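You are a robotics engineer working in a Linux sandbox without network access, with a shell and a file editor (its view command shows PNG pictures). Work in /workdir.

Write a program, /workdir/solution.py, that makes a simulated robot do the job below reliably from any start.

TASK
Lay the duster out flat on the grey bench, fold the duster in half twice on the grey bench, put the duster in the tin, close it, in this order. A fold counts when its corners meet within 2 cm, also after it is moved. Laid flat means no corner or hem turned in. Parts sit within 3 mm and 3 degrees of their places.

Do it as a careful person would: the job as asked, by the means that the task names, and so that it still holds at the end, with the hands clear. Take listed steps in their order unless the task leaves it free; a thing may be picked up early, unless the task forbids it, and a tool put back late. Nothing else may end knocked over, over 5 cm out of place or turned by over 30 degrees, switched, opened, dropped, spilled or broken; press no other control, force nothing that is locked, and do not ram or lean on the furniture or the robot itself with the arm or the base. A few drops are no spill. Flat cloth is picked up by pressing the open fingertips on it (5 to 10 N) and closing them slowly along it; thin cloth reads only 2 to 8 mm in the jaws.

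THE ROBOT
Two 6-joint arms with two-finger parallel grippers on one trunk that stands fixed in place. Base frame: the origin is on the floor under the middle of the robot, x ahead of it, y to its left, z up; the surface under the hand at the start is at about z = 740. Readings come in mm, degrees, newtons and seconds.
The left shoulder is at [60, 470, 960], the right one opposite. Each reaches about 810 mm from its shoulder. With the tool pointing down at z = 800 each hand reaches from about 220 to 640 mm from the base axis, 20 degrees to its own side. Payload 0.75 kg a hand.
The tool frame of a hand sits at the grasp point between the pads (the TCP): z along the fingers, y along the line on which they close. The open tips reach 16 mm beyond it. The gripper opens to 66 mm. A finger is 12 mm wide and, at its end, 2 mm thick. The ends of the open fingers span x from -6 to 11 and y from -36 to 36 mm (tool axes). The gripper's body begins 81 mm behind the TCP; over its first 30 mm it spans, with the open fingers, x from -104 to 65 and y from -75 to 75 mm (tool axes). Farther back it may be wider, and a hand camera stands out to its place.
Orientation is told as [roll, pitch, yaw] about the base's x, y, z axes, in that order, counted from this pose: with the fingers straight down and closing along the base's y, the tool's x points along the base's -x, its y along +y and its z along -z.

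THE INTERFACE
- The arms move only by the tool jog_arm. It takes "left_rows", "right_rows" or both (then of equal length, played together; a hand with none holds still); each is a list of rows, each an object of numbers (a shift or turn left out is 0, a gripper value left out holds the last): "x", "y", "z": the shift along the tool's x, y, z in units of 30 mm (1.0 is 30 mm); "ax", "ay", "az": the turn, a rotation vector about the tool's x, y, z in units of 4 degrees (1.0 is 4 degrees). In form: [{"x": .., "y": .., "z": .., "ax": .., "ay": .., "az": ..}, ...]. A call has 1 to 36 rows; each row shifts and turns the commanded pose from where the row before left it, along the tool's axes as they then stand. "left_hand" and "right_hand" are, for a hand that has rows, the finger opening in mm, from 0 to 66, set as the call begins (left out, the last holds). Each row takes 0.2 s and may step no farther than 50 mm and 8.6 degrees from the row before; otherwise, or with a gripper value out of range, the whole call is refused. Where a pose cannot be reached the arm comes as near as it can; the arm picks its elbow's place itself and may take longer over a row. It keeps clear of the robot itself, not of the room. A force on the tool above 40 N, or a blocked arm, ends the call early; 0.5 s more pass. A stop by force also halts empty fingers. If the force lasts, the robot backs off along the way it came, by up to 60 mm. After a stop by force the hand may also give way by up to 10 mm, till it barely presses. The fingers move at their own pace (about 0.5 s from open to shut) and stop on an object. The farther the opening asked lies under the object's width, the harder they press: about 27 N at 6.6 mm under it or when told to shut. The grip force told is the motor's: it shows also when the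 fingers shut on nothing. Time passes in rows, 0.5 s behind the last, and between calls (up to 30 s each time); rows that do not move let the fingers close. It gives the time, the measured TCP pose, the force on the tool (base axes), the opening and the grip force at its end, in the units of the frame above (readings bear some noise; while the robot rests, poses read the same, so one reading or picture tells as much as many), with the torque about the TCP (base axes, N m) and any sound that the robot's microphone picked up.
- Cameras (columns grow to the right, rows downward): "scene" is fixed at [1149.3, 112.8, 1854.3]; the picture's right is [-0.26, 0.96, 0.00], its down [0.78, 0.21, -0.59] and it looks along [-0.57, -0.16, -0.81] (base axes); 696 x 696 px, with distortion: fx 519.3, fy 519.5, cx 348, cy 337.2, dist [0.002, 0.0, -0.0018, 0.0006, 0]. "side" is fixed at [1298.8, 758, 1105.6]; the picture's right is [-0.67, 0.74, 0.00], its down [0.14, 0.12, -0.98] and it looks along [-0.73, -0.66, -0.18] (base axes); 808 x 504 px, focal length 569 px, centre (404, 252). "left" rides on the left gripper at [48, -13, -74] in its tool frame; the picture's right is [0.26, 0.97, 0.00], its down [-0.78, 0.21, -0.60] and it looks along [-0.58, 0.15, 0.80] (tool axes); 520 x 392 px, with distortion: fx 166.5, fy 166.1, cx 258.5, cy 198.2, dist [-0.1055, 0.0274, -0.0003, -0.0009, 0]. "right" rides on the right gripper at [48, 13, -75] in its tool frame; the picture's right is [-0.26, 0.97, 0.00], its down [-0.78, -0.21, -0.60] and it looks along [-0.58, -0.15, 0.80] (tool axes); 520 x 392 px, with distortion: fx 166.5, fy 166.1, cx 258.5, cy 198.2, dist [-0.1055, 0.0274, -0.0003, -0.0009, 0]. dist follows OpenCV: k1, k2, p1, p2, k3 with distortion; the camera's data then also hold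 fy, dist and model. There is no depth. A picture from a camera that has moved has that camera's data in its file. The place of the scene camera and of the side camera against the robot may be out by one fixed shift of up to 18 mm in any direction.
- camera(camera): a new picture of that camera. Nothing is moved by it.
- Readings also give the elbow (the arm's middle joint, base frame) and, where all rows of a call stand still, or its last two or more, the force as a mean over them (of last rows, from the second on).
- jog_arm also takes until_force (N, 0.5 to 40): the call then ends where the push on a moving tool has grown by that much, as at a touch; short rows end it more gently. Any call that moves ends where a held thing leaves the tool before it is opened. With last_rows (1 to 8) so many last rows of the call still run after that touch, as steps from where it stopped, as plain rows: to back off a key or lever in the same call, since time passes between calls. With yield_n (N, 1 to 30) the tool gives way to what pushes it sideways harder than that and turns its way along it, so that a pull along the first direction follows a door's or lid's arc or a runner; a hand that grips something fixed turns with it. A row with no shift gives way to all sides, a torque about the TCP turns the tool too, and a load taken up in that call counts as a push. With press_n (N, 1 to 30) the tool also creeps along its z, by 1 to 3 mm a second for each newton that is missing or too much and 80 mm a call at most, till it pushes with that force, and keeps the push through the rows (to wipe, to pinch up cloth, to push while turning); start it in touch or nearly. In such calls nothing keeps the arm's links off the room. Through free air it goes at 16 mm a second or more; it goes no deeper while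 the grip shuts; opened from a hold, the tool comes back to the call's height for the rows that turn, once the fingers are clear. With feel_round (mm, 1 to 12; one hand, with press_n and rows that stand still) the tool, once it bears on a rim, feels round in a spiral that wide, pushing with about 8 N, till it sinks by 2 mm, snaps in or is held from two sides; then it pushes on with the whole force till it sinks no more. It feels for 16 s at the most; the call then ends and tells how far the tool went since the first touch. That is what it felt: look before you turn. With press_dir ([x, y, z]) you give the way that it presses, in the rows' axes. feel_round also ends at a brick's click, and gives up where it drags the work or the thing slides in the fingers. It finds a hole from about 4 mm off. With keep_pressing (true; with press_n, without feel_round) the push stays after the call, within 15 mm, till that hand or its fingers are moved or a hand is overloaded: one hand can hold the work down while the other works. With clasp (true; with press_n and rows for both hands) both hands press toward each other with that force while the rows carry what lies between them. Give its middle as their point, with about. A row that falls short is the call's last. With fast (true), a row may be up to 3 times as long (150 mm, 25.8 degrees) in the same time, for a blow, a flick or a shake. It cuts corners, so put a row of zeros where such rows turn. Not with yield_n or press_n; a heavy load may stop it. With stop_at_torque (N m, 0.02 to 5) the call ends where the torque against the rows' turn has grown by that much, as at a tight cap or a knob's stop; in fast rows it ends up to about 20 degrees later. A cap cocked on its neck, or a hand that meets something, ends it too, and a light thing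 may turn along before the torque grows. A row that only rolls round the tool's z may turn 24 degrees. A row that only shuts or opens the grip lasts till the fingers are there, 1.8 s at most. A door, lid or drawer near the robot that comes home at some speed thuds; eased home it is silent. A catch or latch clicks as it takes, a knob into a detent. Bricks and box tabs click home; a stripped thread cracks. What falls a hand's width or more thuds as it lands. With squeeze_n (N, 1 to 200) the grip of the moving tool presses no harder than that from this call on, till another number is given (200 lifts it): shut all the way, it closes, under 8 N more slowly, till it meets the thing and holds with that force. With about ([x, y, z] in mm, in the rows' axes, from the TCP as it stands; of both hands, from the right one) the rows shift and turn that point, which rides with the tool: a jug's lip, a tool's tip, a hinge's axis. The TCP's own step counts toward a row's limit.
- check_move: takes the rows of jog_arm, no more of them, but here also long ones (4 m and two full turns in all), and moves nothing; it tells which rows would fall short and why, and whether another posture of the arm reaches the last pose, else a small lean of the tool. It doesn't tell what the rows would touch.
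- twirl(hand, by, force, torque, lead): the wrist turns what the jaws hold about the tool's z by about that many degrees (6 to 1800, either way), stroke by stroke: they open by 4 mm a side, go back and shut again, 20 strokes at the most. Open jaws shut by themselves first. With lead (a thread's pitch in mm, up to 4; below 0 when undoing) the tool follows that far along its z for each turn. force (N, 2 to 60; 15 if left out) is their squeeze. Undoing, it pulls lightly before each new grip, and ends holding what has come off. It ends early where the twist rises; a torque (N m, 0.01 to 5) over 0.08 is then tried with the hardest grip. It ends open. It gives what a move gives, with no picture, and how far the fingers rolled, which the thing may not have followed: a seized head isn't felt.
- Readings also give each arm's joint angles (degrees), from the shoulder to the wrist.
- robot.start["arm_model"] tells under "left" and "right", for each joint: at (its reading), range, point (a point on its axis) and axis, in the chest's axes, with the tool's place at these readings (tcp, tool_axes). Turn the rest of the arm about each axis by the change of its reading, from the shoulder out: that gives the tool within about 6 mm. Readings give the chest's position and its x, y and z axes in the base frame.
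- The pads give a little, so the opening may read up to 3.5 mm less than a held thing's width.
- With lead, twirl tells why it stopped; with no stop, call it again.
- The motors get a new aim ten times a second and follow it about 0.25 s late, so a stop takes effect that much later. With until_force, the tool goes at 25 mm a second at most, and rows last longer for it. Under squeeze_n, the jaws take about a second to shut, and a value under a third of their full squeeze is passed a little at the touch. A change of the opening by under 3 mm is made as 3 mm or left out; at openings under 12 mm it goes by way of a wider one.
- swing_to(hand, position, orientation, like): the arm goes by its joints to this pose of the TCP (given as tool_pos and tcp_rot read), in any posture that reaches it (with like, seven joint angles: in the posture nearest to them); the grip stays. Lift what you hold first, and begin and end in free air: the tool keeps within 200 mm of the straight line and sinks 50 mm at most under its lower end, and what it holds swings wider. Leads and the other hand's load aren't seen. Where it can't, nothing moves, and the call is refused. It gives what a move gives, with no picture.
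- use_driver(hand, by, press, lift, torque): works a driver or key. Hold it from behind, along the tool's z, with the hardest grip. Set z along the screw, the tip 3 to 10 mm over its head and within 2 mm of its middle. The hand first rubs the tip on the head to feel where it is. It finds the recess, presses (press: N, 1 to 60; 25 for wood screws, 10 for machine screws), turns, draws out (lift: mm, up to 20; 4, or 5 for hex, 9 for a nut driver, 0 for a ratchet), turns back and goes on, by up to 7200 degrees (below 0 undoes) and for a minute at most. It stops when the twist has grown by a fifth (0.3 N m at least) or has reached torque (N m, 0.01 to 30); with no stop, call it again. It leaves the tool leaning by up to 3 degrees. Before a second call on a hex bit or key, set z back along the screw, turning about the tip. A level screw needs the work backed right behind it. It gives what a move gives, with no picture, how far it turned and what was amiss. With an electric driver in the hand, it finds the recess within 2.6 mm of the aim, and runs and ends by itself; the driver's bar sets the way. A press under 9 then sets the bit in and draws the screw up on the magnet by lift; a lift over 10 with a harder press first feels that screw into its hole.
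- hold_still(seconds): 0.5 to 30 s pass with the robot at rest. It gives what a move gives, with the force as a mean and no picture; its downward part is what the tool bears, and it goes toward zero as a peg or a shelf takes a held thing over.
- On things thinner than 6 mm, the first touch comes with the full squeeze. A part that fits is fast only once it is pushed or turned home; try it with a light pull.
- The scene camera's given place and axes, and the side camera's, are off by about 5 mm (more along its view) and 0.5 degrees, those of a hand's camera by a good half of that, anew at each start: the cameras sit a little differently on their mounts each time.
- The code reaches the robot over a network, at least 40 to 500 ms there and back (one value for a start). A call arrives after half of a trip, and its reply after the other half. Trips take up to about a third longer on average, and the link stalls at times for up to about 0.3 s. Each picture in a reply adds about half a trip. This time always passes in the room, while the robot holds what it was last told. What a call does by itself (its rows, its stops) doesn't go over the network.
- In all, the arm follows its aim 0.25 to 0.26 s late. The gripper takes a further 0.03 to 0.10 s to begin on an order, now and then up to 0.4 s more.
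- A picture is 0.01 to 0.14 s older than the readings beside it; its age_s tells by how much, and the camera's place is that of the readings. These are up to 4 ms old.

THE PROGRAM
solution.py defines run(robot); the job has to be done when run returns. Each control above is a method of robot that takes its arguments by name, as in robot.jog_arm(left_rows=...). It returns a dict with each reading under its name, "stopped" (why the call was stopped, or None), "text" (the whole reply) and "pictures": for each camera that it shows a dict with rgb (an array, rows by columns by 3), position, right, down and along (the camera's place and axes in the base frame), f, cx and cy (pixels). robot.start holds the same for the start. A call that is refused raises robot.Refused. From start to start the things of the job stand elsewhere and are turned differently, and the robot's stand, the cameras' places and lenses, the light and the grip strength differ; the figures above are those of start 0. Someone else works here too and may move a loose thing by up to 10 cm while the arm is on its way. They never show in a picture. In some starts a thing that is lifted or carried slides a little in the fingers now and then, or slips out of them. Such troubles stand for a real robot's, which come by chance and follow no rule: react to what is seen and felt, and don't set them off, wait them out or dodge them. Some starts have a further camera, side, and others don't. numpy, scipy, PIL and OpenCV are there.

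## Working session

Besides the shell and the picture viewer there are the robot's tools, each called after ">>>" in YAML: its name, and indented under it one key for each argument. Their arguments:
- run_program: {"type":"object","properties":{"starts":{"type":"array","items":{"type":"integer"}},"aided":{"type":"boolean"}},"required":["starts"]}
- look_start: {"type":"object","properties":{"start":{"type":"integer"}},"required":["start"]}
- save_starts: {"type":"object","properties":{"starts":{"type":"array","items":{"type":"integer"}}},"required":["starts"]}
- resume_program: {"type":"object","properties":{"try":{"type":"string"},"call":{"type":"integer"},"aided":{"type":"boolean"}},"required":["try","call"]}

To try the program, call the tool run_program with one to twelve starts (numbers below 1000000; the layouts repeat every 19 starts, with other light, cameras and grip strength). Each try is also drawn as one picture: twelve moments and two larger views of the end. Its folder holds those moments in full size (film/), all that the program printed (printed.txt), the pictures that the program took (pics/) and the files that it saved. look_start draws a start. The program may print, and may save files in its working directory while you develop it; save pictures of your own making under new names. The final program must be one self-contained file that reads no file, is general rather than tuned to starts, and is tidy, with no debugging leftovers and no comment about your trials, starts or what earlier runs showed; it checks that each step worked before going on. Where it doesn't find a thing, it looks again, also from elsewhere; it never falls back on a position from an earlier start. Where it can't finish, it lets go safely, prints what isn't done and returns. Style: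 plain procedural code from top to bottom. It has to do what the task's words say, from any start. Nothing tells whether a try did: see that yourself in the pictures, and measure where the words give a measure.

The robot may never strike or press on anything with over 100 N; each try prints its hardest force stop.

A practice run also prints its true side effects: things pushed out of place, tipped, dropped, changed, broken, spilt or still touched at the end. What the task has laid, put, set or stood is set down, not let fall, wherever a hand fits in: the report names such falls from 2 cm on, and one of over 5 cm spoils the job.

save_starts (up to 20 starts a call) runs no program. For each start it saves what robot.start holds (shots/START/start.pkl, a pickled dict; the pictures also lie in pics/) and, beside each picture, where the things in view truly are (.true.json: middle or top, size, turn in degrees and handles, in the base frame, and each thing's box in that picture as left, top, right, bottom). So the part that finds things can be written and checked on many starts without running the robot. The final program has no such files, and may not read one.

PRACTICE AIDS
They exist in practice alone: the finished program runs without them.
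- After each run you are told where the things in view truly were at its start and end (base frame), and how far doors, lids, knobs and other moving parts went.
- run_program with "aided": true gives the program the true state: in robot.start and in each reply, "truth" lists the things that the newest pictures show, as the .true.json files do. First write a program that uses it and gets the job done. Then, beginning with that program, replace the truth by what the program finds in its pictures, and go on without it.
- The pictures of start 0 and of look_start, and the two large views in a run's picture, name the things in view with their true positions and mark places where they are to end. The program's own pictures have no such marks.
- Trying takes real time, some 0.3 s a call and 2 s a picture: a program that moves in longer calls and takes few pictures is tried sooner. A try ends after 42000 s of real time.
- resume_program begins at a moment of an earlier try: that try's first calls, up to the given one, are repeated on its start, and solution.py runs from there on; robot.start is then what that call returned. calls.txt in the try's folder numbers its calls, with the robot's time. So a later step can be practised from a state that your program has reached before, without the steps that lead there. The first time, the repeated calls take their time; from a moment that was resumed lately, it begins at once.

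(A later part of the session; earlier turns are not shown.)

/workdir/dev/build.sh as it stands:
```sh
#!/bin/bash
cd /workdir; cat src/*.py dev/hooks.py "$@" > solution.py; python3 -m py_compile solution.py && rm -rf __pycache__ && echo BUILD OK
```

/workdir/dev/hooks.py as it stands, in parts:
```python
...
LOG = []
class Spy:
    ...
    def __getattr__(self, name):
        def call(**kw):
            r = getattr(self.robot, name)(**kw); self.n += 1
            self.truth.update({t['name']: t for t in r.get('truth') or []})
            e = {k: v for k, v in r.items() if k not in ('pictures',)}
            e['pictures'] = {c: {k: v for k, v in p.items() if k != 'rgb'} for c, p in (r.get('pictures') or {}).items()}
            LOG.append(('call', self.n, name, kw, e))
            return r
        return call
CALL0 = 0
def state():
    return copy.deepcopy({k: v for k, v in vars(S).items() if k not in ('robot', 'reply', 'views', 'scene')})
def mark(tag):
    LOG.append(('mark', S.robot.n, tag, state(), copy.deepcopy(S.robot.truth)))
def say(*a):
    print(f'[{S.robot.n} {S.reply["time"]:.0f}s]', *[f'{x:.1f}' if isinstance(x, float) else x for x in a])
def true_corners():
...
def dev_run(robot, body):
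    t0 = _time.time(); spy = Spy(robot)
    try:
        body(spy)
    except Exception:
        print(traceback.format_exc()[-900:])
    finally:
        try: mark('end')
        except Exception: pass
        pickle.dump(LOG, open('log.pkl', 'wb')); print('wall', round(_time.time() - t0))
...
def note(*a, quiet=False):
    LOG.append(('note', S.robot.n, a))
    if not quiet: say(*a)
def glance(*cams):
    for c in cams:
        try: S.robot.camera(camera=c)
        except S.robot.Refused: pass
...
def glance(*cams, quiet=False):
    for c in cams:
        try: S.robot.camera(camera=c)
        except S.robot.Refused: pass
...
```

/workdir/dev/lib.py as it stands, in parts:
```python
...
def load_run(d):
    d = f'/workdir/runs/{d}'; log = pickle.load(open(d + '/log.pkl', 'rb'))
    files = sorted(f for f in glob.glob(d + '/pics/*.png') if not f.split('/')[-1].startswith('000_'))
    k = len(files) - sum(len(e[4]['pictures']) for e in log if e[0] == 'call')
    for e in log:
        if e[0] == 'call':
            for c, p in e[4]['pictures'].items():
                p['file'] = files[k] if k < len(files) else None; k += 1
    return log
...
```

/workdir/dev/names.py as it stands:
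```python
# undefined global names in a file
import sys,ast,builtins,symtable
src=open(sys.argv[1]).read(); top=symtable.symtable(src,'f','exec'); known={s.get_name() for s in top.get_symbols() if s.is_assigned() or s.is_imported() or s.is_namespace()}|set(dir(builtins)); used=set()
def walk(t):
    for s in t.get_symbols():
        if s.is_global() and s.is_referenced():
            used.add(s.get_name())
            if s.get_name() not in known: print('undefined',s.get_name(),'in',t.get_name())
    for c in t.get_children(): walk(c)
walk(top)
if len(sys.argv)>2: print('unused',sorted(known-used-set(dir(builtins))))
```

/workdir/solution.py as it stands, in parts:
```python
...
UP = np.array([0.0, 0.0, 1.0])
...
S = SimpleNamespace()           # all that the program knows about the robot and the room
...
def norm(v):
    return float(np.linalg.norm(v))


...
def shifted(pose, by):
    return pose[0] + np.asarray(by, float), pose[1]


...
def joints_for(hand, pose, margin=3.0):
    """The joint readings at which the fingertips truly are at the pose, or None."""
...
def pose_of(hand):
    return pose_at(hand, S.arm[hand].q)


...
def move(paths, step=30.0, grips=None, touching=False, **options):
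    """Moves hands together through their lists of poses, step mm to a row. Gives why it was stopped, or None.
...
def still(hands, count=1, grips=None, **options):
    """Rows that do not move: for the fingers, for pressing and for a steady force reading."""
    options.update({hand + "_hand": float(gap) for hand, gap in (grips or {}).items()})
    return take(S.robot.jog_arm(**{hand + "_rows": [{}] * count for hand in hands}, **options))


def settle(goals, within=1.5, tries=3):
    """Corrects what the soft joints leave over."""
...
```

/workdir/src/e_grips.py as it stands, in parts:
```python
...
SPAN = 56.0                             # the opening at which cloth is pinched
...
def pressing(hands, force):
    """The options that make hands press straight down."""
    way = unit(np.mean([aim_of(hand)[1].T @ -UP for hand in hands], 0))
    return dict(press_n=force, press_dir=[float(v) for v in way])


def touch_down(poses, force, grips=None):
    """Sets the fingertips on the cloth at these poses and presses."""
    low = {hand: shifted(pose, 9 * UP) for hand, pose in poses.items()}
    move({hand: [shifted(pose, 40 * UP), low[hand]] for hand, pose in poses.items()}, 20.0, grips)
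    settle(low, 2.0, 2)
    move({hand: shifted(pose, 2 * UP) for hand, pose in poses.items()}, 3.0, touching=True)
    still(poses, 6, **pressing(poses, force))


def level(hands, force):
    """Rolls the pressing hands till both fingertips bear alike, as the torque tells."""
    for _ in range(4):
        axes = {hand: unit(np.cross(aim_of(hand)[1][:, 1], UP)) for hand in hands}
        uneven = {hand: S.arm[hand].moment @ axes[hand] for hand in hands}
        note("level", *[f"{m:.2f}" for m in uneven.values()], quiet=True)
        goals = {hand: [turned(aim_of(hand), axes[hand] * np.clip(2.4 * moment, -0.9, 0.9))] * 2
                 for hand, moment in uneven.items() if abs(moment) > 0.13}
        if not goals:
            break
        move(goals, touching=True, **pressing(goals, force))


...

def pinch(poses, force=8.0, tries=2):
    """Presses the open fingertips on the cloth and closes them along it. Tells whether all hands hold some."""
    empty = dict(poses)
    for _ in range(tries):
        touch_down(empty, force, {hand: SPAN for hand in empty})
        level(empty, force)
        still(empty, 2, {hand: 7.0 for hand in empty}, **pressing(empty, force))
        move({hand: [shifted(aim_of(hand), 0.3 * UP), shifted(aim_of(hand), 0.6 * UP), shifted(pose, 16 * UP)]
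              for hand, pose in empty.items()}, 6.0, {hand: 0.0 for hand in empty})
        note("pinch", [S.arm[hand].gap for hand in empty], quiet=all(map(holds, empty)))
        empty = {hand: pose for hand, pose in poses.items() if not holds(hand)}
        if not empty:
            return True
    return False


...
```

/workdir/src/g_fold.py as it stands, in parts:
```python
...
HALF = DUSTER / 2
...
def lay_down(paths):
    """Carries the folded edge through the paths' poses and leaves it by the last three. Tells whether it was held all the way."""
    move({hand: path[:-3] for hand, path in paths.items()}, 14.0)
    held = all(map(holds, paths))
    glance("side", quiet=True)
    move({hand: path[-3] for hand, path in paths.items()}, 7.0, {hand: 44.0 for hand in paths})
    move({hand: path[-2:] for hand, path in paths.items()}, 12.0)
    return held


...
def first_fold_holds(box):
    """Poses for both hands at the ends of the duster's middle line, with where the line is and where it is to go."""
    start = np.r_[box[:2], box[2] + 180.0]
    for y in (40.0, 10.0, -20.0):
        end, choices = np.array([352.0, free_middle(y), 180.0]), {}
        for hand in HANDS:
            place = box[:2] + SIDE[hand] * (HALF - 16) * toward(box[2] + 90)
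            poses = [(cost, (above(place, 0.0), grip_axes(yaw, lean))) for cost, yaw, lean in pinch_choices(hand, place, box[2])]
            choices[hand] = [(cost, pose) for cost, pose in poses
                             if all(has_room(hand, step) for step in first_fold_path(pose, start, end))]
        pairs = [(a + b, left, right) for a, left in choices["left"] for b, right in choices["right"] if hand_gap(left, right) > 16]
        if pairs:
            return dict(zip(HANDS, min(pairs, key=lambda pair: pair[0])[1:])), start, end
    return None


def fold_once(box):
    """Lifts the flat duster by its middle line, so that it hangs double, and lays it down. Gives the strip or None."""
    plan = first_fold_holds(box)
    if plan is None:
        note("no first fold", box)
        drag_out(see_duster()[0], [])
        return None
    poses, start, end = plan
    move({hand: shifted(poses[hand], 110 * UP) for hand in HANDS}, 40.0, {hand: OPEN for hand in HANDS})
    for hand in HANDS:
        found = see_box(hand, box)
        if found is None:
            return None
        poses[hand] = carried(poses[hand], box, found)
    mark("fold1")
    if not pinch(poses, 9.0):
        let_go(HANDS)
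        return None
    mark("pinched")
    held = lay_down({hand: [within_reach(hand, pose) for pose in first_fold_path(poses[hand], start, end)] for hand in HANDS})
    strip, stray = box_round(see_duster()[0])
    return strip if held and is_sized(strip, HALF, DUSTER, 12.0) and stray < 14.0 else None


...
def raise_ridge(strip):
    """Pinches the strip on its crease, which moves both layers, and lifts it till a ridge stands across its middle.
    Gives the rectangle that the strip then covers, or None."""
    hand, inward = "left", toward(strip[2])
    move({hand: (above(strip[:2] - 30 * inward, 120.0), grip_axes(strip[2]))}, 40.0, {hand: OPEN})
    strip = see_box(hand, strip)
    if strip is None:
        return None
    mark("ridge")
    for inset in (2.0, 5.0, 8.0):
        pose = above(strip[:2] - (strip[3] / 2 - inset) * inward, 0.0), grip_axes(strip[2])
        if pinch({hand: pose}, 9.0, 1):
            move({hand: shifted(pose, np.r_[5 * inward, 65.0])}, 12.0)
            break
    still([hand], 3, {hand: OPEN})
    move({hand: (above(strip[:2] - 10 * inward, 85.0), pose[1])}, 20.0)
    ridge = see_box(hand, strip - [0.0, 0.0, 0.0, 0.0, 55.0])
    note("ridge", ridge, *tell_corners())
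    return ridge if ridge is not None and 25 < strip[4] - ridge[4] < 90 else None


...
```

View /workdir/pics/m.png

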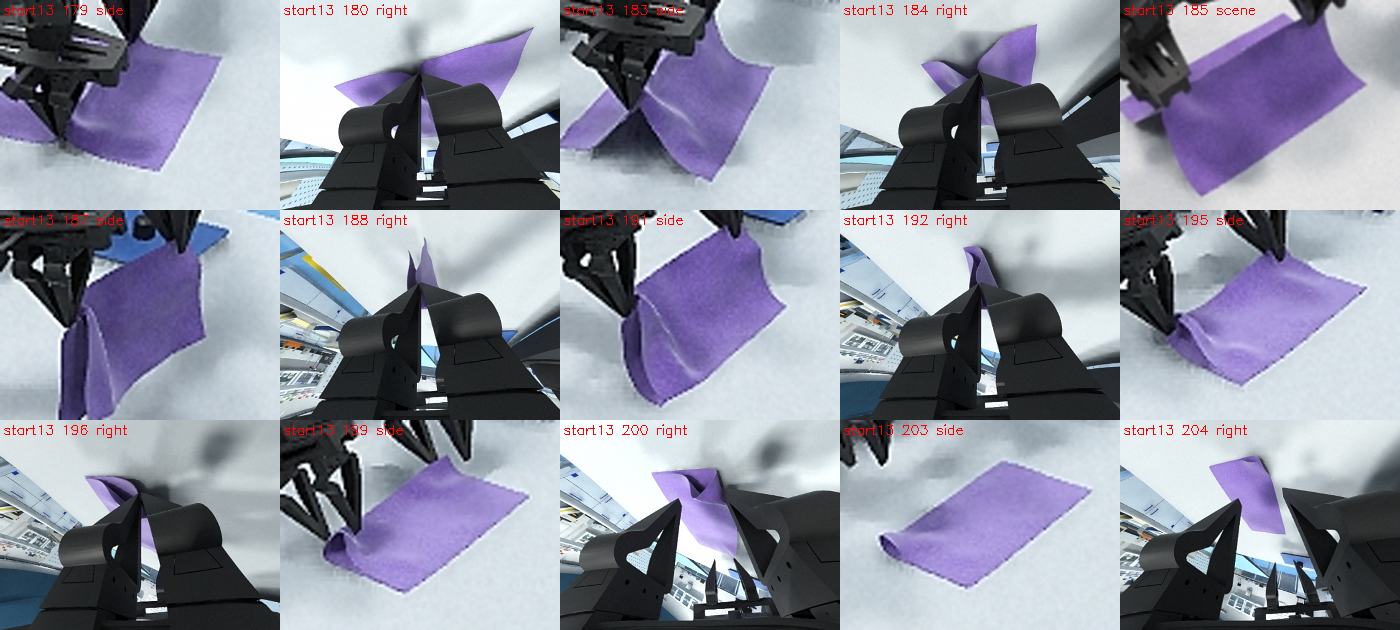

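```bash
cd /workdir; python3 - <<'E'
def sub(f,a,b,cnt=1):
    s=open(f).read(); assert a in s,(f,a); open(f,'w').write(s.replace(a,b,cnt))
s=open('src/e_grips.py').read()
a=s.index('def touch_down'); b=s.index('def level')
s=s[:a]+'''def touch_down(poses, force, grips=None, within=8.0):
    """Sets the fingertips down at these poses and presses; once more where the soft joints let them land beside."""
    aims = dict(poses)
    for _ in range(3):
        low = {hand: shifted(aim, 9 * UP) for hand, aim in aims.items()}
        move({hand: [shifted(aim, 35 * UP), low[hand]] for hand, aim in aims.items()}, 20.0, grips)
        settle(low, 2.0, 2)
        move({hand: shifted(aim, 2 * UP) for hand, aim in aims.items()}, 3.0, touching=True)
        still(aims, 6, **pressing(aims, force))
        misses = {hand: (pose_of(hand)[0] - poses[hand][0]) * [1, 1, 0] for hand in aims}
        note("landed", *misses.values(), quiet=True)
        aims = {hand: shifted(aims[hand], -0.8 * miss) for hand, miss in misses.items() if norm(miss) > within}
        if not aims or any(joints_for(hand, aim, 0.5) is None for hand, aim in aims.items()):
            break


'''+s[b:]
s=s.replace("def pinch(poses, force=8.0, tries=2):","def pinch(poses, force=8.0, tries=2, within=8.0):").replace("touch_down(empty, force, {hand: SPAN for hand in empty})","touch_down(empty, force, {hand: SPAN for hand in empty}, within)")
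open('src/e_grips.py','w').write(s)
sub('src/g_fold.py','(HALF - 16)','(HALF - 11)')
sub('src/g_fold.py','pinch(poses, 9.0):','pinch(poses, 9.0, within=4.0):')
sub('src/g_fold.py','pinch({hand: pose}, 9.0, 1)','pinch({hand: pose}, 9.0, 1, within=2.5)')
sub('src/g_fold.py','''    mark("pinched")\n''','''    mark("pinched")\n    glance("side")\n''')
sub('src/g_fold.py','''    move({hand: path[:-3] for hand, path in paths.items()}, 14.0)\n''','''    move({hand: path[:-3] for hand, path in paths.items()}, 14.0)\n''')
sub('dev/hooks.py','''    print(f'[{S.robot.n} {S.reply["time"]:.0f}s]', *[f'{x:.1f}' if isinstance(x, float) else x for x in a])''','''    line = ' '.join([f'[{S.robot.n} {S.reply["time"]:.0f}s]'] + [f'{x:.1f}' if isinstance(x, float) else str(x) for x in a]); LOG.append(('say', S.robot.n, line))
    if VERBOSE: print(line)''')
sub('dev/hooks.py','CALL0 = 0\n','CALL0 = 0\nVERBOSE = True\nLIMIT = 1e9\n')
sub('dev/hooks.py','''            r = getattr(self.robot, name)(**kw); self.n += 1''','''            if getattr(S, 'reply', {}).get('time', 0) > LIMIT: raise SystemError('time limit')
            r = getattr(self.robot, name)(**kw); self.n += 1''')
sub('dev/hooks.py','print(traceback.format_exc()[-900:])',"print(traceback.format_exc()[-500:] if 'time limit' not in traceback.format_exc()[-40:] else 'time limit')")
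E
cat > dev/full.py <<'E'
VERBOSE = False
LIMIT = 640
def run(robot): dev_run(robot, job)
E
cat > dev/says.py <<'E'
# usage: says.py run [start ...]
import sys,glob,pickle,re
run=sys.argv[1]; only=sys.argv[2:]
import numpy
for d in sorted(glob.glob(f'/workdir/runs/{run}*'),key=lambda d:int(d.split('start')[-1])):
    if only and d.split('start')[-1] not in only: continue
    try: log=pickle.load(open(d+'/log.pkl','rb'))
    except Exception as e: print(d,e); continue
    print('==',d.split('/')[-1])
    for e in log:
        if e[0]=='say': print(re.sub(r'\[ ','[',re.sub(' +',' ',e[2])).replace('stray ','s').replace('area ','a').replace('open ','').replace('[',' ',1).replace('s]','s',1))
        if e[0]=='call' and e[4].get('stopped') and 'left the tool' not in e[4]['stopped']: print('  ',e[1],e[4]['stopped'][:90])
E
dev/build.sh dev/full.py; python3 dev/names.py solution.py
```

```text
BUILD OK
```

>>> run_program:
  starts: [0,1,2,3,4,5,6,7,8,9,10,11]
  aided: true

```text
start 0: the program ran to its end; ended at 640 s after 411 calls; force stops 0; side effects: lens cloth is still touched; picture: runs/032_start0/film.png
truly, at the start (base frame, mm): duster middle [447.0, -36.0, 756.0], its own corners [[350.0, 13.0, 746.0], [440.0, -22.0, 741.0], [552.0, -108.0, 741.0], [541.0, -14.0, 741.0]], 34% lying open; grey bench top [530.0, -40.0, 740.0], turned -90.0 degrees; box top [499.0, -421.0, 744.0], turned 51.0 degrees; tin middle [499.0, -421.0, 762.0], turned 51.0 degrees; blue lid middle [447.0, 228.0, 757.0], turned -44.0 degrees
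truly, at the end (base frame, mm): duster middle [443.0, -18.0, 946.0], its own corners [[462.0, -100.0, 905.0], [457.0, -49.0, 879.0], [430.0, 88.0, 952.0], [446.0, -14.0, 841.0]], 15% lying open; grey bench top [530.0, -40.0, 740.0], turned -90.0 degrees; box top [499.0, -421.0, 744.0], turned 51.0 degrees; tin middle [499.0, -421.0, 762.0], turned 51.0 degrees; blue lid middle [367.0, 427.0, 757.0], turned 0.0 degrees
time limit
wall 3985

start 1: the program ran to its end; ended at 625 s after 347 calls; force stops 0; side effects: none; picture: runs/032_start1/film.png
truly, at the start (base frame, mm): duster middle [345.0, 72.0, 756.0], its own corners [[364.0, 211.0, 741.0], [345.0, 92.0, 741.0], [376.0, -70.0, 741.0], [310.0, 93.0, 775.0]], 33% lying open; grey bench top [480.0, 60.0, 740.0], turned -90.0 degrees; box top [355.0, -218.0, 744.0], turned -82.0 degrees; tin middle [355.0, -218.0, 762.0], turned -82.0 degrees; blue lid middle [442.0, 387.0, 757.0], turned -81.0 degrees
truly, at the end (base frame, mm): duster middle [502.0, 38.0, 749.0], its own corners [[570.0, -42.0, 743.0], [553.0, 123.0, 747.0], [358.0, 94.0, 742.0], [518.0, -10.0, 741.0]], 51% lying open; grey bench top [480.0, 60.0, 740.0], turned -90.0 degrees; box top [355.0, -218.0, 744.0], turned -82.0 degrees; tin middle [355.0, -218.0, 762.0], turned -82.0 degrees; blue lid middle [437.0, 429.0, 757.0], turned -90.0 degrees; etch cell leaflet middle [689.0, 310.0, 508.0], turned -90.0 degrees
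Stopped: the left hand cannot reach [558. 101. 742.]. Not done: lay the duster flat, fold it twice, put it in the tin, close the tin.
wall 4262

start 2: the program ran to its end; ended at 449 s after 278 calls; force stops 0; side effects: none; picture: runs/032_start2/film.png
truly, at the start (base frame, mm): duster middle [359.0, -28.0, 753.0], its own corners [[325.0, 112.0, 746.0], [345.0, 1.0, 741.0], [438.0, -127.0, 741.0], [462.0, -15.0, 742.0]], 43% lying open; grey bench top [480.0, 10.0, 740.0], turned -90.0 degrees; box top [409.0, -307.0, 744.0], turned 125.0 degrees; tin middle [409.0, -307.0, 762.0], turned 125.0 degrees; blue lid middle [428.0, 247.0, 757.0], turned -46.0 degrees
truly, at the end (base frame, mm): duster middle [419.0, -307.0, 747.0], its own corners [[449.0, -230.0, 748.0], [449.0, -229.0, 747.0], [447.0, -232.0, 746.0], [448.0, -236.0, 745.0]], 28% lying open; grey bench top [480.0, 10.0, 740.0], turned -90.0 degrees; box top [413.0, -312.0, 744.0], turned 125.0 degrees; tin middle [413.0, -312.0, 762.0], turned 125.0 degrees; blue lid middle [413.0, -313.0, 796.0], turned -55.0 degrees
wall 2607

start 3: the program ran to its end; ended at 641 s after 393 calls; force stops 0; side effects: lens cloth is still touched; picture: runs/032_start3/film.png
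truly, at the start (base frame, mm): duster middle [409.0, 22.0, 753.0], its own corners [[375.0, 162.0, 746.0], [395.0, 51.0, 741.0], [488.0, -77.0, 741.0], [512.0, 35.0, 742.0]], 43% lying open; grey bench top [530.0, 60.0, 740.0], turned -90.0 degrees; box top [430.0, -221.0, 744.0], turned 4.0 degrees; tin middle [430.0, -221.0, 762.0], turned 4.0 degrees; blue lid middle [444.0, 279.0, 757.0], turned 154.0 degrees
truly, at the end (base frame, mm): duster middle [481.0, -4.0, 747.0], its own corners [[422.0, -90.0, 741.0], [442.0, 97.0, 741.0], [379.0, 38.0, 742.0], [478.0, -107.0, 745.0]], 47% lying open; grey bench top [530.0, 60.0, 740.0], turned -90.0 degrees; box top [430.0, -221.0, 744.0], turned 4.0 degrees; tin middle [430.0, -221.0, 762.0], turned 4.0 degrees; blue lid middle [441.0, 429.0, 757.0], turned -179.0 degrees; polishing holder leaflet middle [739.0, -190.0, 508.0], turned -90.0 degrees
time limit
wall 3835

start 4: the program ran to its end; ended at 641 s after 423 calls; force stops 0; side effects: lens cloth is still touched; picture: runs/032_start4/film.png
truly, at the start (base frame, mm): duster middle [338.0, -73.0, 756.0], its own corners [[251.0, 5.0, 763.0], [324.0, -58.0, 741.0], [410.0, -187.0, 741.0], [436.0, -70.0, 741.0]], 35% lying open; grey bench top [530.0, -40.0, 740.0], turned -90.0 degrees; box top [465.0, -358.0, 744.0], turned -152.0 degrees; tin middle [465.0, -358.0, 762.0], turned -152.0 degrees; blue lid middle [468.0, 207.0, 757.0], turned 161.0 degrees
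truly, at the end (base frame, mm): duster middle [299.0, 5.0, 917.0], its own corners [[285.0, 125.0, 828.0], [303.0, -96.0, 825.0], [315.0, -116.0, 974.0], [306.0, 102.0, 945.0]], 20% lying open; grey bench top [530.0, -40.0, 740.0], turned -90.0 degrees; box top [465.0, -358.0, 744.0], turned -152.0 degrees; tin middle [465.0, -358.0, 762.0], turned -152.0 degrees; blue lid middle [467.0, 420.0, 757.0], turned -177.0 degrees
time limit
wall 4248

start 5: the program ran to its end; ended at 644 s after 363 calls; force stops 0; side effects: none; picture: runs/032_start5/film.png
truly, at the start (base frame, mm): duster middle [448.0, 43.0, 756.0], its own corners [[451.0, 182.0, 741.0], [457.0, 78.0, 741.0], [494.0, -96.0, 741.0], [403.0, 54.0, 765.0]], 31% lying open; grey bench top [580.0, 60.0, 740.0], turned -90.0 degrees; box top [511.0, -316.0, 744.0], turned 20.0 degrees; tin middle [511.0, -316.0, 762.0], turned 20.0 degrees; blue lid middle [586.0, 414.0, 757.0], turned 135.0 degrees
truly, at the end (base frame, mm): duster middle [489.0, 3.0, 750.0], its own corners [[505.0, 57.0, 741.0], [490.0, -42.0, 743.0], [393.0, -104.0, 741.0], [420.0, 65.0, 741.0]], 53% lying open; grey bench top [580.0, 60.0, 740.0], turned -90.0 degrees; box top [511.0, -316.0, 744.0], turned 20.0 degrees; tin middle [511.0, -316.0, 762.0], turned 20.0 degrees; blue lid middle [451.0, 431.0, 757.0], turned -178.0 degrees
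time limit
wall 3870

start 6: the program ran to its end; ended at 641 s after 396 calls; force stops 0; side effects: lens cloth is still touched; picture: runs/032_start6/film.png
truly, at the start (base frame, mm): duster middle [318.0, -52.0, 757.0], its own corners [[219.0, 23.0, 763.0], [317.0, -34.0, 741.0], [417.0, -150.0, 741.0], [406.0, -26.0, 741.0]], 33% lying open; grey bench top [530.0, -40.0, 740.0], turned -90.0 degrees; box top [470.0, -388.0, 744.0], turned -26.0 degrees; tin middle [470.0, -388.0, 762.0], turned -26.0 degrees; blue lid middle [432.0, 176.0, 757.0], turned -83.0 degrees
truly, at the end (base frame, mm): duster middle [458.0, -401.0, 747.0], its own corners [[535.0, -373.0, 746.0], [534.0, -375.0, 745.0], [529.0, -383.0, 745.0], [534.0, -377.0, 747.0]], 28% lying open; grey bench top [530.0, -40.0, 740.0], turned -90.0 degrees; box top [466.0, -395.0, 744.0], turned -25.0 degrees; tin middle [466.0, -395.0, 762.0], turned -25.0 degrees; blue lid middle [425.0, 436.0, 757.0], turned -89.0 degrees; polishing holder leaflet middle [739.0, -290.0, 508.0], turned -90.0 degrees
time limit
wall 3817

start 7: the program ran to its end; ended at 642 s after 371 calls; force stops 0; side effects: none; picture: runs/032_start7/film.png
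truly, at the start (base frame, mm): duster middle [361.0, -36.0, 752.0], its own corners [[300.0, 99.0, 741.0], [356.0, -4.0, 741.0], [433.0, -153.0, 741.0], [464.0, -67.0, 741.0]], 42% lying open; grey bench top [480.0, 10.0, 740.0], turned -90.0 degrees; box top [400.0, -286.0, 744.0], turned 97.0 degrees; tin middle [400.0, -286.0, 762.0], turned 97.0 degrees; blue lid middle [297.0, 244.0, 757.0], turned 171.0 degrees
truly, at the end (base frame, mm): duster middle [449.0, -2.0, 742.0], its own corners [[330.0, 123.0, 741.0], [576.0, 118.0, 742.0], [561.0, -128.0, 741.0], [347.0, -104.0, 741.0]], 100% lying open; grey bench top [480.0, 10.0, 740.0], turned -90.0 degrees; box top [400.0, -286.0, 744.0], turned 97.0 degrees; tin middle [400.0, -286.0, 762.0], turned 97.0 degrees; blue lid middle [298.0, 425.0, 757.0], turned -179.0 degrees; polishing holder leaflet middle [689.0, -240.0, 508.0], turned -90.0 degrees; etch cell leaflet middle [689.0, 260.0, 508.0], turned -90.0 degrees
time limit
wall 4058

start 8: the program ran to its end; ended at 524 s after 324 calls; force stops 0; side effects: none; picture: runs/032_start8/film.png
truly, at the start (base frame, mm): duster middle [382.0, -6.0, 754.0], its own corners [[311.0, 94.0, 778.0], [377.0, 20.0, 741.0], [446.0, -96.0, 743.0], [494.0, -4.0, 741.0]], 41% lying open; grey bench top [530.0, 10.0, 740.0], turned -90.0 degrees; box top [366.0, -282.0, 744.0], turned 105.0 degrees; tin middle [366.0, -282.0, 762.0], turned 105.0 degrees; blue lid middle [415.0, 270.0, 757.0], turned 126.0 degrees
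truly, at the end (base frame, mm): duster middle [294.0, 172.0, 744.0], its own corners [[303.0, 264.0, 741.0], [343.0, 229.0, 741.0], [351.0, 217.0, 742.0], [316.0, 256.0, 744.0]], 31% lying open; grey bench top [530.0, 10.0, 740.0], turned -90.0 degrees; box top [366.0, -282.0, 744.0], turned 105.0 degrees; tin middle [366.0, -282.0, 762.0], turned 105.0 degrees; blue lid middle [416.0, 429.0, 757.0], turned -179.0 degrees
Stopped: the left hand cannot reach [265. 201. 749.]. Not done: lay the duster flat, fold it twice, put it in the tin, close the tin.
wall 3076

start 9: the program ran to its end; ended at 640 s after 401 calls; force stops 0; side effects: lens cloth is still touched; picture: runs/032_start9/film.png
truly, at the start (base frame, mm): duster middle [421.0, -62.0, 752.0], its own corners [[322.0, 0.0, 743.0], [413.0, -58.0, 740.0], [526.0, -152.0, 741.0], [513.0, -22.0, 741.0]], 36% lying open; grey bench top [530.0, -40.0, 740.0], turned -90.0 degrees; box top [374.0, -369.0, 744.0], turned -90.0 degrees; tin middle [374.0, -369.0, 762.0], turned -90.0 degrees; blue lid middle [424.0, 225.0, 757.0], turned 33.0 degrees
truly, at the end (base frame, mm): duster middle [323.0, 12.0, 748.0], its own corners [[251.0, 84.0, 751.0], [373.0, 10.0, 743.0], [250.0, 8.0, 741.0], [364.0, -21.0, 741.0]], 31% lying open; grey bench top [530.0, -40.0, 740.0], turned -90.0 degrees; box top [374.0, -369.0, 744.0], turned -90.0 degrees; tin middle [374.0, -369.0, 762.0], turned -90.0 degrees; blue lid middle [418.0, 433.0, 757.0], turned 1.0 degrees
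time limit
wall 4163

start 10: the program ran to its end; ended at 394 s after 224 calls; force stops 0; side effects: none; picture: runs/032_start10/film.png
truly, at the start (base frame, mm): duster middle [424.0, -12.0, 754.0], its own corners [[335.0, 52.0, 742.0], [423.0, 8.0, 741.0], [515.0, -77.0, 742.0], [535.0, 8.0, 743.0]], 38% lying open; grey bench top [530.0, -40.0, 740.0], turned -90.0 degrees; box top [398.0, -328.0, 744.0], turned -101.0 degrees; tin middle [398.0, -328.0, 762.0], turned -101.0 degrees; blue lid middle [511.0, 324.0, 757.0], turned 135.0 degrees
truly, at the end (base frame, mm): duster middle [289.0, 180.0, 743.0], its own corners [[313.0, 259.0, 743.0], [315.0, 255.0, 742.0], [322.0, 246.0, 741.0], [316.0, 257.0, 744.0]], 28% lying open; grey bench top [530.0, -40.0, 740.0], turned -90.0 degrees; box top [398.0, -328.0, 744.0], turned -101.0 degrees; tin middle [398.0, -328.0, 762.0], turned -101.0 degrees; blue lid middle [460.0, 425.0, 757.0], turned 170.0 degrees
Stopped: the left hand cannot reach [283. 181. 742.]. Not done: lay the duster flat, fold it twice, put it in the tin, close the tin.
wall 2268

start 11: the program ran to its end; ended at 640 s after 375 calls; force stops 0; side effects: none; picture: runs/032_start11/film.png
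truly, at the start (base frame, mm): duster middle [369.0, 59.0, 755.0], its own corners [[266.0, 112.0, 746.0], [358.0, 67.0, 741.0], [473.0, -27.0, 741.0], [452.0, 119.0, 741.0]], 38% lying open; grey bench top [530.0, 60.0, 740.0], turned -90.0 degrees; box top [408.0, -233.0, 744.0], turned -91.0 degrees; tin middle [408.0, -233.0, 762.0], turned -91.0 degrees; blue lid middle [515.0, 325.0, 757.0], turned 143.0 degrees
truly, at the end (base frame, mm): duster middle [275.0, 52.0, 751.0], its own corners [[241.0, -75.0, 741.0], [297.0, 82.0, 741.0], [218.0, 151.0, 746.0], [262.0, -12.0, 741.0]], 27% lying open; grey bench top [530.0, 60.0, 740.0], turned -90.0 degrees; box top [408.0, -233.0, 744.0], turned -91.0 degrees; tin middle [408.0, -233.0, 762.0], turned -91.0 degrees; blue lid middle [451.0, 429.0, 757.0], turned -179.0 degrees
time limit
wall 4414
```

```bash
cd /workdir; python3 dev/says.py 032 0 1 2 3 4 5 | sed -E 's/ \[[0-9 ]+\] top/ top/' | cut -c1-90 | awk '/^==/{printf "\n%s\n",$0;next}{printf "%s;",$0}' | sed -E 's/SEE //g; s/ [0-9]+s / /g'
```

```text
== 032_start0
 21 calibrated 0.97/238 0.99/592 1.00/478; 27 closely left lid [0. 0. 0.] 0; 31 lid moved False [-76.2 -238.3]; 45 lid moved True [-1. -4.7]; 46 [227 109] s65 a0.33 | 0.34 top 48; 46 pair 180.0 r c2/11 l c3/10; 66 taut 113.9; 74 [212 164] s36 a0.56 | 0.62 top 39; 74 pair 0.0 l c0/48 r c1/4; 97 taut 139.3; 105 [193 189] s33 a0.56 | 0.62 top 36; 105 pair 180.0 r c2/5 l c3/7; 129 taut 195.6; 137 [232 233] s50 a0.85 | 0.91 top 26; 137 smooth 289.4 321.4; 147 [209 230] s20 a0.81 | 0.86 top 19; 147 smooth 305.2 302.6; 162 [231 234] s43 a0.86 | 0.9 top 19; 162 smooth 296.0 333.5; 172 [219 230] s27 a0.84 | 0.87 top 23; 172 pair 0.0 l c0/4 r c1/5; 190 taut 207.1; 198 [223 237] s15 a0.90 | 0.94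 top 20; 198 smooth 326.1 310.3; 206 [217 235] s13 a0.89 | 0.92 top 18; 206 smooth 315.6 320.7; 216 [227 239] s13 a0.94 | 0.97 top 20; 216 smooth 332.9 315.0; 225 [218 231] s13 a0.89 | 0.93 top 19; 225 smooth 315.9 324.3; 235 [228 238] s12 a0.94 | 0.97 top 20; 235 drag left [454. 105.6 740. ]; 249 [139 172] s38 a0.32 | 0.34 top 54; 249 pair 180.0 r c1/63 l c3/25; 261 taut 116.5; 269 [139 146] s39 a0.30 | 0.35 top 46; 269 pair 180.0 r c1/40 l c2/9; 285 pinch [15.8, 1.9]; 298 taut 141.8; 306 [155 192] s34 a0.46 | 0.51 top 41; 306 pair 0.0 l c3/26 r c0/56; 329 taut 94.2; 337 [232 193] s66 a0.69 | 0.71 top 29; 337 pair 180.0 r c1/21 l c2/9; 350 taut 173.5; 358 [225 227] s22 a0.85 | 0.88 top 30; 358 drag left [536.4 70.9 740. ]; 371 pinch [0.5]; 383 [140 133] s52 a0.26 | 0.28 top 59; 383 pair 0.0 l c2/16 r c3/45;
== 032_start1
 21 calibrated 0.99/191 1.00/612 1.00/406; 36 lid moved True [-4.5 -0.6]; 37 [114 259] s77 a0.36 | 0.33 top 56; 37 pair 0.0 l c3/58 r c2/3; 48 pinch [2.0, 15.5]; 64 taut 160.0; 72 [75 246] s31 a0.29 | 0.33 top 42; 72 pair 0.0 l c0/71 r c2/38; 88 taut 163.8; 96 [111 215] s52 a0.33 | 0.33 top 37; 96 pair 180.0 r c2/56 l c1/2; 115 taut 168.0; 123 [185 225] s81 a0.53 | 0.6 top 35; 123 pair 0.0 l c1/3 r c2/2; 137 pinch [14.5, 0.0]; 147 pinch [0.0]; 151 [148 226] s52 a0.50 | 0.54 top 31; 151 drag left [523.8 173.8 740. ]; 169 [127 201] s44 a0.36 | 0.39 top 54; 169 pair 0.0 l c0/40 r c2/13; 199 taut 218.2; 207 [194 185] s106 a0.43 | 0.46 top 24; 207 pair 180.0 r c3/6 l c0/55; 225 taut 176.3; 233 [167 222] s26 a0.62 | 0.64 top 34; 233 pair 0.0 l c1/16 r c2/6; 250 taut 210.2; 258 [203 237] s38 a0.76 | 0.77 top 28; 258 pair 180.0 r c3/5 l c0/2; 271 pinch [1.6, 0.0]; 282 taut 233.2; 290 [188 237] s11 a0.78 | 0.83 top 23; 290 drag left [394.4 202.4 740. ]; 304 [191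 153] s68 a0.35 | 0.37 top 57; 304 pair 180.0 r c3/74 l c1/1; 328 taut 148.5; 336 [174 205] s95 a0.44 | 0.51 top 42; 336 pair 0.0 l c1/45 r c2/3;
== 032_start2
 21 calibrated 1.00/188 1.00/650 1.00/490; 36 lid moved True [-0.9 -3.4]; 37 [243 147] s48 a0.51 | 0.43 top 43; 37 pair 180.0 r c3/10 l c0/10; 58 taut 221.3; 66 [209 230] s69 a0.67 | 0.74 top 27; 66 pair 0.0 l c1/8 r c2/3; 85 taut 203.6; 93 [194 239] s27 a0.77 | 0.85 top 21; 93 pair 180.0 r c3/11 l c0/15; 108 taut 207.5; 116 [224 236] s56 a0.80 | 0.84 top 31; 116 smooth 320.4 279.5; 126 [225 234] s12 a0.93 | 0.96 top 11; 126 smooth 315.5 334.7; 136 [232 236] s5 a0.96 | 1.0 top 9; 136 smooth 336.0 326.0; 146 [237 239] s5 a0.99 | 1.0 top 5; 172 [134 241] s3 a0.56 | 0.54 top 16; 196 ridge [387.7 39.6 1.8 123.1 183.4] [2 2 200 202 202 204]; 207 [113 116] s14 a0.23 | 0.28 top 16; 221 taken 3.1 [4 4 5 6 8 10]; 231 [120 123] s3 a0.26 | 0.28 top 22; 246 lid moved True [4.4 -3.7]; 250 height tin [0.3 -3.7 0.7] 15 [0.5 0.2 -1.2 -0.9]; 256 height tin [0.1 -3.6 0.6] 19 [0.5 0.3 -0.7 -0.4]; 266 closely right lid [-1.4 3. -0.3] 15; 267 tin again [1.6 2.2 -1.1] 40; 273 down [2.7 0.6 2.4] 29.3; 277 height lid [1.9 -1.8 -0.5] 58 [-3.2 -3.2 -3.3 -3.4]; 277 free [0. -1. 34. 0. 0.];
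== 032_start3
 21 calibrated 1.00/230 1.00/738 0.99/502; 36 lid moved True [-0.5 -1.8]; 37 [245 132] s52 a0.45 | 0.43 top 43; 37 pair 180.0 r c2/52 l c3/15; 53 taut 119.3; 61 [221 231] s66 a0.79 | 0.86 top 22; 61 smooth 276.8 310.1; 71 [186 217] s48 a0.63 | 0.71 top 31; 71 pair 0.0 l c0/9 r c1/8; 88 taut 212.9; 96 [220 234] s20 a0.86 | 0.93 top 19; 96 smooth 324.4 304.3; 111 [206 228] s15 a0.82 | 0.89 top 19; 111 smooth 304.1 326.8; 121 [224 233] s19 a0.89 | 0.94 top 19; 121 smooth 328.5 311.2; 136 [208 229] s13 a0.84 | 0.91 top 19; 136 smooth 310.2 321.9; 146 [227 234] s19 a0.90 | 0.96 top 18; 146 pair 180.0 r c2/16 l c3/12; 163 taut 214.8; 171 [211 238] s4 a0.87 | 0.93 top 6; 171 smooth 316.0 314.6; 186 [201 232] s9 a0.82 | 0.88 top 7; 186 smooth 302.5 321.7; 201 [201 233] s8 a0.83 | 0.88 top 8; 201 smooth 319.9 299.8; 211 [205 232] s9 a0.84 | 0.87 top 9; 211 smooth 303.8 321.6; 221 [200 231] s8 a0.82 | 0.89 top 9; 221 pair 0.0 l c0/22 r c1/29; 236 taut 208.4; 244 [195 232] s24 a0.78 | 0.85 top 22; 244 drag left [395.7 156.3 740. ]; 255 [158 199] s60 a0.46 | 0.54 top 43; 255 pair 0.0 l c0/17 r c1/48; 261 [158 199] s60 a0.46 | 0.54 top 43; 261 pair 180.0 r c1/47 l c2/59; 279 taut 182.6; 287 [140 181] s59 a0.35 | 0.42 top 36; 287 pair 180.0 r c1/38 l c3/78; 306 taut 207.1; 314 [117 209] s50 a0.34 | 0.43 top 36; 314 pair 180.0 r c1/22 l c3/43; 329 taut 139.4; 337 [73 195] s22 a0.23 | 0.28 top 51; 337 drag left [492.4 24.5 740. ]; 351 [133 179] s32 a0.37 | 0.37 top 49; 351 pair 180.0 r c3/69 l c1/36; 380 taut 210.2; 388 [112 234] s52 a0.39 | 0.47 top 37; 388 pair 0.0 l c2/5 r c0/10;
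== 032_start4
 21 calibrated 0.99/218 0.99/651 0.99/520; 36 lid moved True [4.2 -3.7]; 37 [117 262] s48 a0.36 | 0.35 top 51; 37 pair 180.0 r c2/12 l c3/9; 65 taut 162.7; 73 [216 209] s50 a0.64 | 0.71 top 25; 73 pair 0.0 l c0/2 r c1/13; 96 taut 207.8; 104 [207 227] s37 a0.79 | 0.83 top 23; 104 pair 0.0 l c0/13 r c1/20; 122 taut 192.4; 130 [214 233] s24 a0.87 | 0.91 top 16; 130 pair 180.0 r c2/14 l c3/10; 144 taut 214.5; 152 [236 238] s5 a0.98 | 0.99 top 7; 177 [132 241] s10 a0.55 | 0.52 top 19; 191 ridge None [3 4 221 223 224 226]; 195 [136 194] s43 a0.37 | 0.41 top 44; 195 pair 0.0 l c0/123 r c2/124; 217 taut 207.5; 225 [146 222] s46 a0.51 | 0.49 top 35; 225 pair 180.0 r c2/14 l c0/9; 237 taut 189.3; 245 [144 215] s50 a0.41 | 0.44 top 38; 245 pair 180.0 r c1/33 l c0/14; 261 pinch [3.4, 0.0]; 272 pinch [0.0]; 276 [148 209] s60 a0.43 | 0.45 top 38; 276 pair 180.0 r c2/17 l c0/15; 301 taut 217.1; 309 [80 230] s27 a0.29 | 0.33 top 34; 309 drag right [537.3 -99.1 740. ]; 323 [174 107] s47 a0.26 | 0.23 top 70; 323 pair 180.0 r c2/12 l c0/10; 354 taut 250.8; 362 [212 222] s98 a0.56 | 0.59 top 26; 362 pair 0.0 l c0/20 r c1/25; 381 pinch [0.0, 2.0]; 395 taut 156.1; 403 [176 221] s48 a0.57 | 0.53 top 35; 403 pair 180.0 r c2/8 l c3/12;
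== 032_start5
 21 calibrated 0.99/205 1.00/579 1.00/453; 38 lid moved True [3.8 -1.9]; 39 [120 255] s46 a0.46 | 0.31 top 52; 39 pair 0.0 l c3/60 r c2/10; 45 [120 256] s47 a0.46 | 0.31 top 52; 45 pair 0.0 l c0/9 r c3/61; 52 [120 255] s47 a0.46 | 0.31 top 52; 52 pair 0.0 l c3/61 r c2/10; 58 [120 256] s47 a0.46 | 0.31 top 52; 58 pair 0.0 l c0/9 r c3/61; 65 [120 256] s47 a0.46 | 0.31 top 52; 65 drag right [453.7 -67.8 740. ]; 84 [143 148] s49 a0.31 | 0.24 top 61; 84 pair 180.0 r c2/67 l c1/15; 100 taut 151.4; 108 [124 251] s92 a0.39 | 0.44 top 36; 108 pair 180.0 r c2/18 l c1/22; 122 pinch [0.0, 0.0]; 138 pinch [0.0, 5.3]; 142 [165 235] s99 a0.49 | 0.5 top 37; 142 pair 0.0 l c0/7 r c2/5; 156 pinch [1.6, 0.0]; 165 pinch [0.0]; 169 [141 226] s81 a0.43 | 0.46 top 33; 169 pair 180.0 r c2/30 l c1/40; 191 taut 231.6; 199 [219 226] s52 a0.77 | 0.84 top 23; 199 drag right [406.7 -39.7 740. ]; 215 [153 108] s36 a0.25 | 0.2 top 56; 215 pair 180.0 r c1/61 l c2/67; 222 [154 108] s37 a0.25 | 0.2 top 56; 222 pair 180.0 r c3/55 l c1/61; 232 pinch [0.0, 9.3]; 242 pinch [0.0]; 246 [113 133] s23 a0.24 | 0.26 top 43; 246 pair 180.0 r c3/8 l c0/25; 265 taut 132.9; 273 [201 148] s66 a0.37 | 0.38 top 40; 273 pair 0.0 l c1/36 r c0/27; 295 taut 107.8; 303 [233 157] s51 a0.52 | 0.49 top 32; 303 drag right [392. -91.3 740. ]; 318 [146 150] s54 a0.30 | 0.31 top 51; 318 pair 0.0 l c0/39 r c3/72; 334 taut 111.2; 342 [158 215] s54 a0.53 | 0.54 top 21; 342 pair 180.0 r c1/7 l c0/10; 356 taut 109.4;
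```

```bash
cd /workdir; cat > dev/brief.sh <<'E'
#!/bin/bash
python3 /workdir/dev/says.py "$@" | grep -v calibrated | sed -E 's/SEE \[([0-9]+) ([0-9]+)\] s([0-9]+) a[0-9.]+ \| (0\.[6-9][0-9]*|1\.0|0\.[0-5][0-9]*) \[[0-9]+ [0-9]+ ([0-9]{2,3}) ([0-9]{3}) [0-9 ]+\] top [0-9]+/\1x\2 s\3 =\4/; s/SEE //; s/ [0-9]+s / /; s/^ [0-9]+ (pair|taut|smooth|pinch)/\1/; s/\.[0-9]( |$)/\1/g; s/ a0\.[0-9]+ \|//' | cut -c1-100 | awk '/^==/{printf "\n%s\n",$0;next}{printf "%s;",$0}'; echo
E
chmod +x dev/brief.sh; dev/brief.sh 032 6 7 8 9 10 11; cat dev/sees.py
```

```text
== 032_start6
 36 lid moved True [-0 -1.4]; 37 234x121 s44 =0.33;pair 180 r c2/8 l c3/8;pinch [1.7, 0.0];taut 204; 83 220x233 s43 =0.91;pair 0 l c0/11 r c1/19;taut 178; 107 231x233 s22 =0.96;pair 0 l c0/11 r c1/4;taut 197; 136 217x233 s16 =0;pair 180 r c2/14 l c3/11;pinch [0.0, 1.8];taut 236; 172 214x235 s30 =0.95;smooth 318 324; 182 212x236 s16 =0.93;smooth 326 316; 190 213x235 s27 =0.95;smooth 319 332; 198 215x237 s20 =0.94;smooth 326 325; 207 213x235 s27 =0.95; 207 drag left [388 126 740. ]; 221 141x139 s46 =0.31;pair 180 r c2/50 l c2/66;pinch [2.0, 0.0];pinch [0.0]; 244 138x152 s63 =0.34;pair 0 l c0/29 r c1/5;taut 164; 269 214x207 s33 =0.78;pair 180 r c2/8 l c3/20;taut 193; 292 234x237 s12 =1;smooth 331 333; 302 235x238 s8 =1; 331 115x240 s3 =0.51; 351 ridge [386 39 5 121 177. ] [2 2 201 201 201 201]; 364 [116 127] s11 0.28 [4 4 6 9 9 13] top 18; 377 taken 2 [2 3 5 8 9 13]; 387 [119 145] s20 0.28 [3 3 4 8 9 11] top 20; 391 [121 103] s7 0.28 [3 3 4 8 9 11] top 20; 391 drag right [461 -434 744. ];
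== 032_start7
 32 closely left lid [0 1 0.2] 14; 38 lid moved True [-1 -4.9]; 39 112x257 s46 =0.42;pair 180 r c3/2 l c0/3;taut 218; 67 231x237 s10 =0.97;smooth 336 325; 82 239x241 s3 =1; 105 119x243 s16 =0.51; 108 119x243 s16 =0.51;pair 180 r c2/4 l c1/3;taut 220; 131 174x237 s58 =0.56;pair 180 r c3/6 l c0/7;taut 223; 154 173x235 s22 =0.75;pair 0 l c1/3 r c2/3;taut 218; 176 230x237 s51 =0.86;pair 0 l c1/5 r c2/3;taut 224; 201 181x240 s24 =0.78; 201 drag left [346 159 740. ]; 217 [107 163] s49 0.25 [24 78 81 86 86 91] top 57;pair 180 r c2/72 l c0/8;pinch [3.0, 0.0];taut 215; 259 139x224 s63 =0.46;pair 0 l c0/7 r c3/4;taut 214; 287 224x236 s25 =0.94;smooth 303 331; 297 234x237 s14 =0.99;smooth 325 326; 307 233x236 s14 =0.99;pair 180 r c2/3 l c1/4;taut 213; 338 235x236 s18 =0.97;smooth 318 330; 348 236x237 s15 =0.98;pair 180 r c2/3 l c1/5;taut 212;
== 032_start8
 38 lid moved True [2 -3.2]; 39 194x140 s55 =0.41;pair 180 r c2/58 l c3/12;taut 112; 69 229x223 s49 =0.85;smooth 310 281; 78 209x206 s31 =0.79;pair 0 l c0/10 r c1/9;taut 198; 105 191x235 s25 =0.81;pair 180 r c2/14 l c3/11;taut 211; 130 220x235 s30 =0;smooth 315 304; 145 222x226 s18 =0.91;smooth 300 331; 160 235x238 s6 =1; 186 120x238 s15 =0; 189 120x238 s15 =0;pair 180 r c1/10 l c0/12;taut 215; 212 226x237 s50 =0.88;smooth 283 325; 227 209x222 s13 =0.85;smooth 320 293; 237 230x234 s5 =0.99;smooth 324 334; 247 233x237 s4 =1;smooth 335 326; 262 235x237 s3 =1; 287 121x240 s13 =0.49; 307 ridge [377 42 7 117 197.1] [1 4 235 235 235 235]; 319 [122 130] s14 0.31 [14 16 38 52 53 67] top 20;
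== 032_start9
 32 closely left lid [-1 1 -0. ] 4; 38 lid moved True [-3 -1.8]; 39 260x114 s55 =0.36;pair 180 r c3/9 l c0/44;pinch [2.0, 0.0];taut 211; 63 no path {'left': -90.0, 'right': -90.0} 211; 67 159x114 s22 =0.28;pair 0 l c1/89 r c1/56; 73 158x113 s21 =0.28; 73 drag right [327 -151. 740. ]; 88 [122 165] s45 0.32 [77 78 81 93 115 116] top 58;pair 180 r c3/6 l c0/67;taut 238; 123 153x222 s43 =0.58;pair 0 l c0/64 r c2/4;taut 156; 144 191x194 s43 =0.61;pair 180 r c3/15 l c0/17;taut 156; 174 224x229 s47 =0.88;pair 0 l c2/5 r c3/12;taut 184; 198 221x235 s18 =0.89; 198 drag right [265 -94 740. ]; 212 [103 153] s48 0.28 [57 61 64 68 110 116] top 67;pair 180 r c3/41 l c1/38;taut 126; 244 147x176 s73 =0.41;pair 0 l c1/37 r c0/7; 250 142x176 s70 =0.41;pair 0 l c0/7 r c2/63;pinch [2.0, 0.0];pinch [0.0]; 281 154x178 s75 =0.38;pair 0 l c0/30 r c2/75;taut 143; 315 153x182 s66 =0; 315 drag left [257 68 740. ]; 329 [91 138] s28 0.22 [35 57 60 77 83 85] top 48;pair 0 l c3/31 r c2/73;taut 128; 366 158x161 s60 =0.33;pair 0 l c0/56 r c2/29;pinch [0.0, 7.6];pinch [0.0]; 390 140x143 s42 =0.32;pair 180 r c3/27 l c1/79;
== 032_start10
 30 closely left lid [-0 1. -1. ] 13; 36 lid moved True [6 -6.3]; 37 189x129 s48 =0.38;pair 180 r c2/58 l c3/11;taut 142; 72 232x232 s23 =0.97;pair 0 l c0/8 r c1/6;taut 210; 98 210x233 s29 =0.83;smooth 298 293; 107 209x227 s12 =0.89;smooth 301 309; 117 223x236 s14 =0.96;pair 0 l c0/16 r c1/6;taut 209; 139 187x237 s42 =0.77;pair 180 r c2/20 l c3/6;taut 206; 163 235x237 s7 =1; 182 114x238 s10 =0.55; 206 ridge [386 36 3 122 177.9] [1 3 199 200 200 201]; 217 [116 126] s11 0.28 [3 3 5 11 13 15] top 18;
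== 032_start11
 31 closely left lid [1 0 0. ] 15; 37 lid moved True [-0 -4.7]; 38 222x143 s82 =0.38;pair 180 r c2/8 l c3/8;taut 175; 67 186x223 s40 =0.76;pair 0 l c0/10 r c1/5;taut 212; 92 171x236 s22 =0.73;pair 180 r c2/49 l c3/16;pinch [2.1, 0.0];taut 228; 125 160x222 s46 =0.61;pair 0 l c3/38 r c0/3;taut 133; 154 207x213 s31 =0.76; 154 drag right [230 -29 740. ]; 168 160x150 s64 =0.29;pair 0 l c3/17 r c2/82; 175 161x150 s65 =0.29;pair 0 l c3/25 r c2/82; 182 160x150 s64 =0.29;pair 180 r c1/60 l c3/17;pinch [2.1, 0.0];pinch [0.0]; 211 158x167 s73 =0;pair 0 l c2/83 r c0/17; 217 159x167 s73 =0; 217 drag left [307. 2 740. ]; 235 161x73 s36 =0.18; 235 drag left [312. 181 740. ]; 249 133x124 s33 =0.29;pair 180 r c0/36 l c2/67;taut 92; 280 111x139 s21 =0.28;pair 180 r c0/98 l c1/58;taut 142; 313 86x187 s23 =0.31;pair 180 r c3/85 l c1/34;taut 162; 344 107x194 s20 =0.41;pair 0 l c2/9 r c0/5;taut 175;
exec(open('dev/lib.py').read())
L=[]; cols=int(sys.argv[1])
for run in sys.argv[2:]:
    log=load_run(run)
    for e in log:
        if e[0]=='mark' and e[2] in('see',):
            use(e); c=[x for x in log if x[0]=='call' and x[1]<=e[1] and 'scene' in x[4]['pictures']][-1]; v=view_of(c); lo=np.array([190,-230.]); st=1.5
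            im=label(u8(plan_view(v,lo,lo+[420,450],1.5,st)),f'{run} {e[1]}')
            if e[4]:
              for k,p in enumerate(np.array(e[4]['duster']['own_corners'])):
                q=((p[:2]-lo)[::-1]/st).astype(int); cv2.circle(im,tuple(map(int,q)),3,(255,0,0),1); cv2.putText(im,f'{k}:{p[2]-740:.0f}',(int(q[0])+4,int(q[1])),0,0.45,(255,255,0),1)
            L.append(im)
    L+= [L[-1]*0]*(-len(L)%cols)
sheet(L,cols)
```

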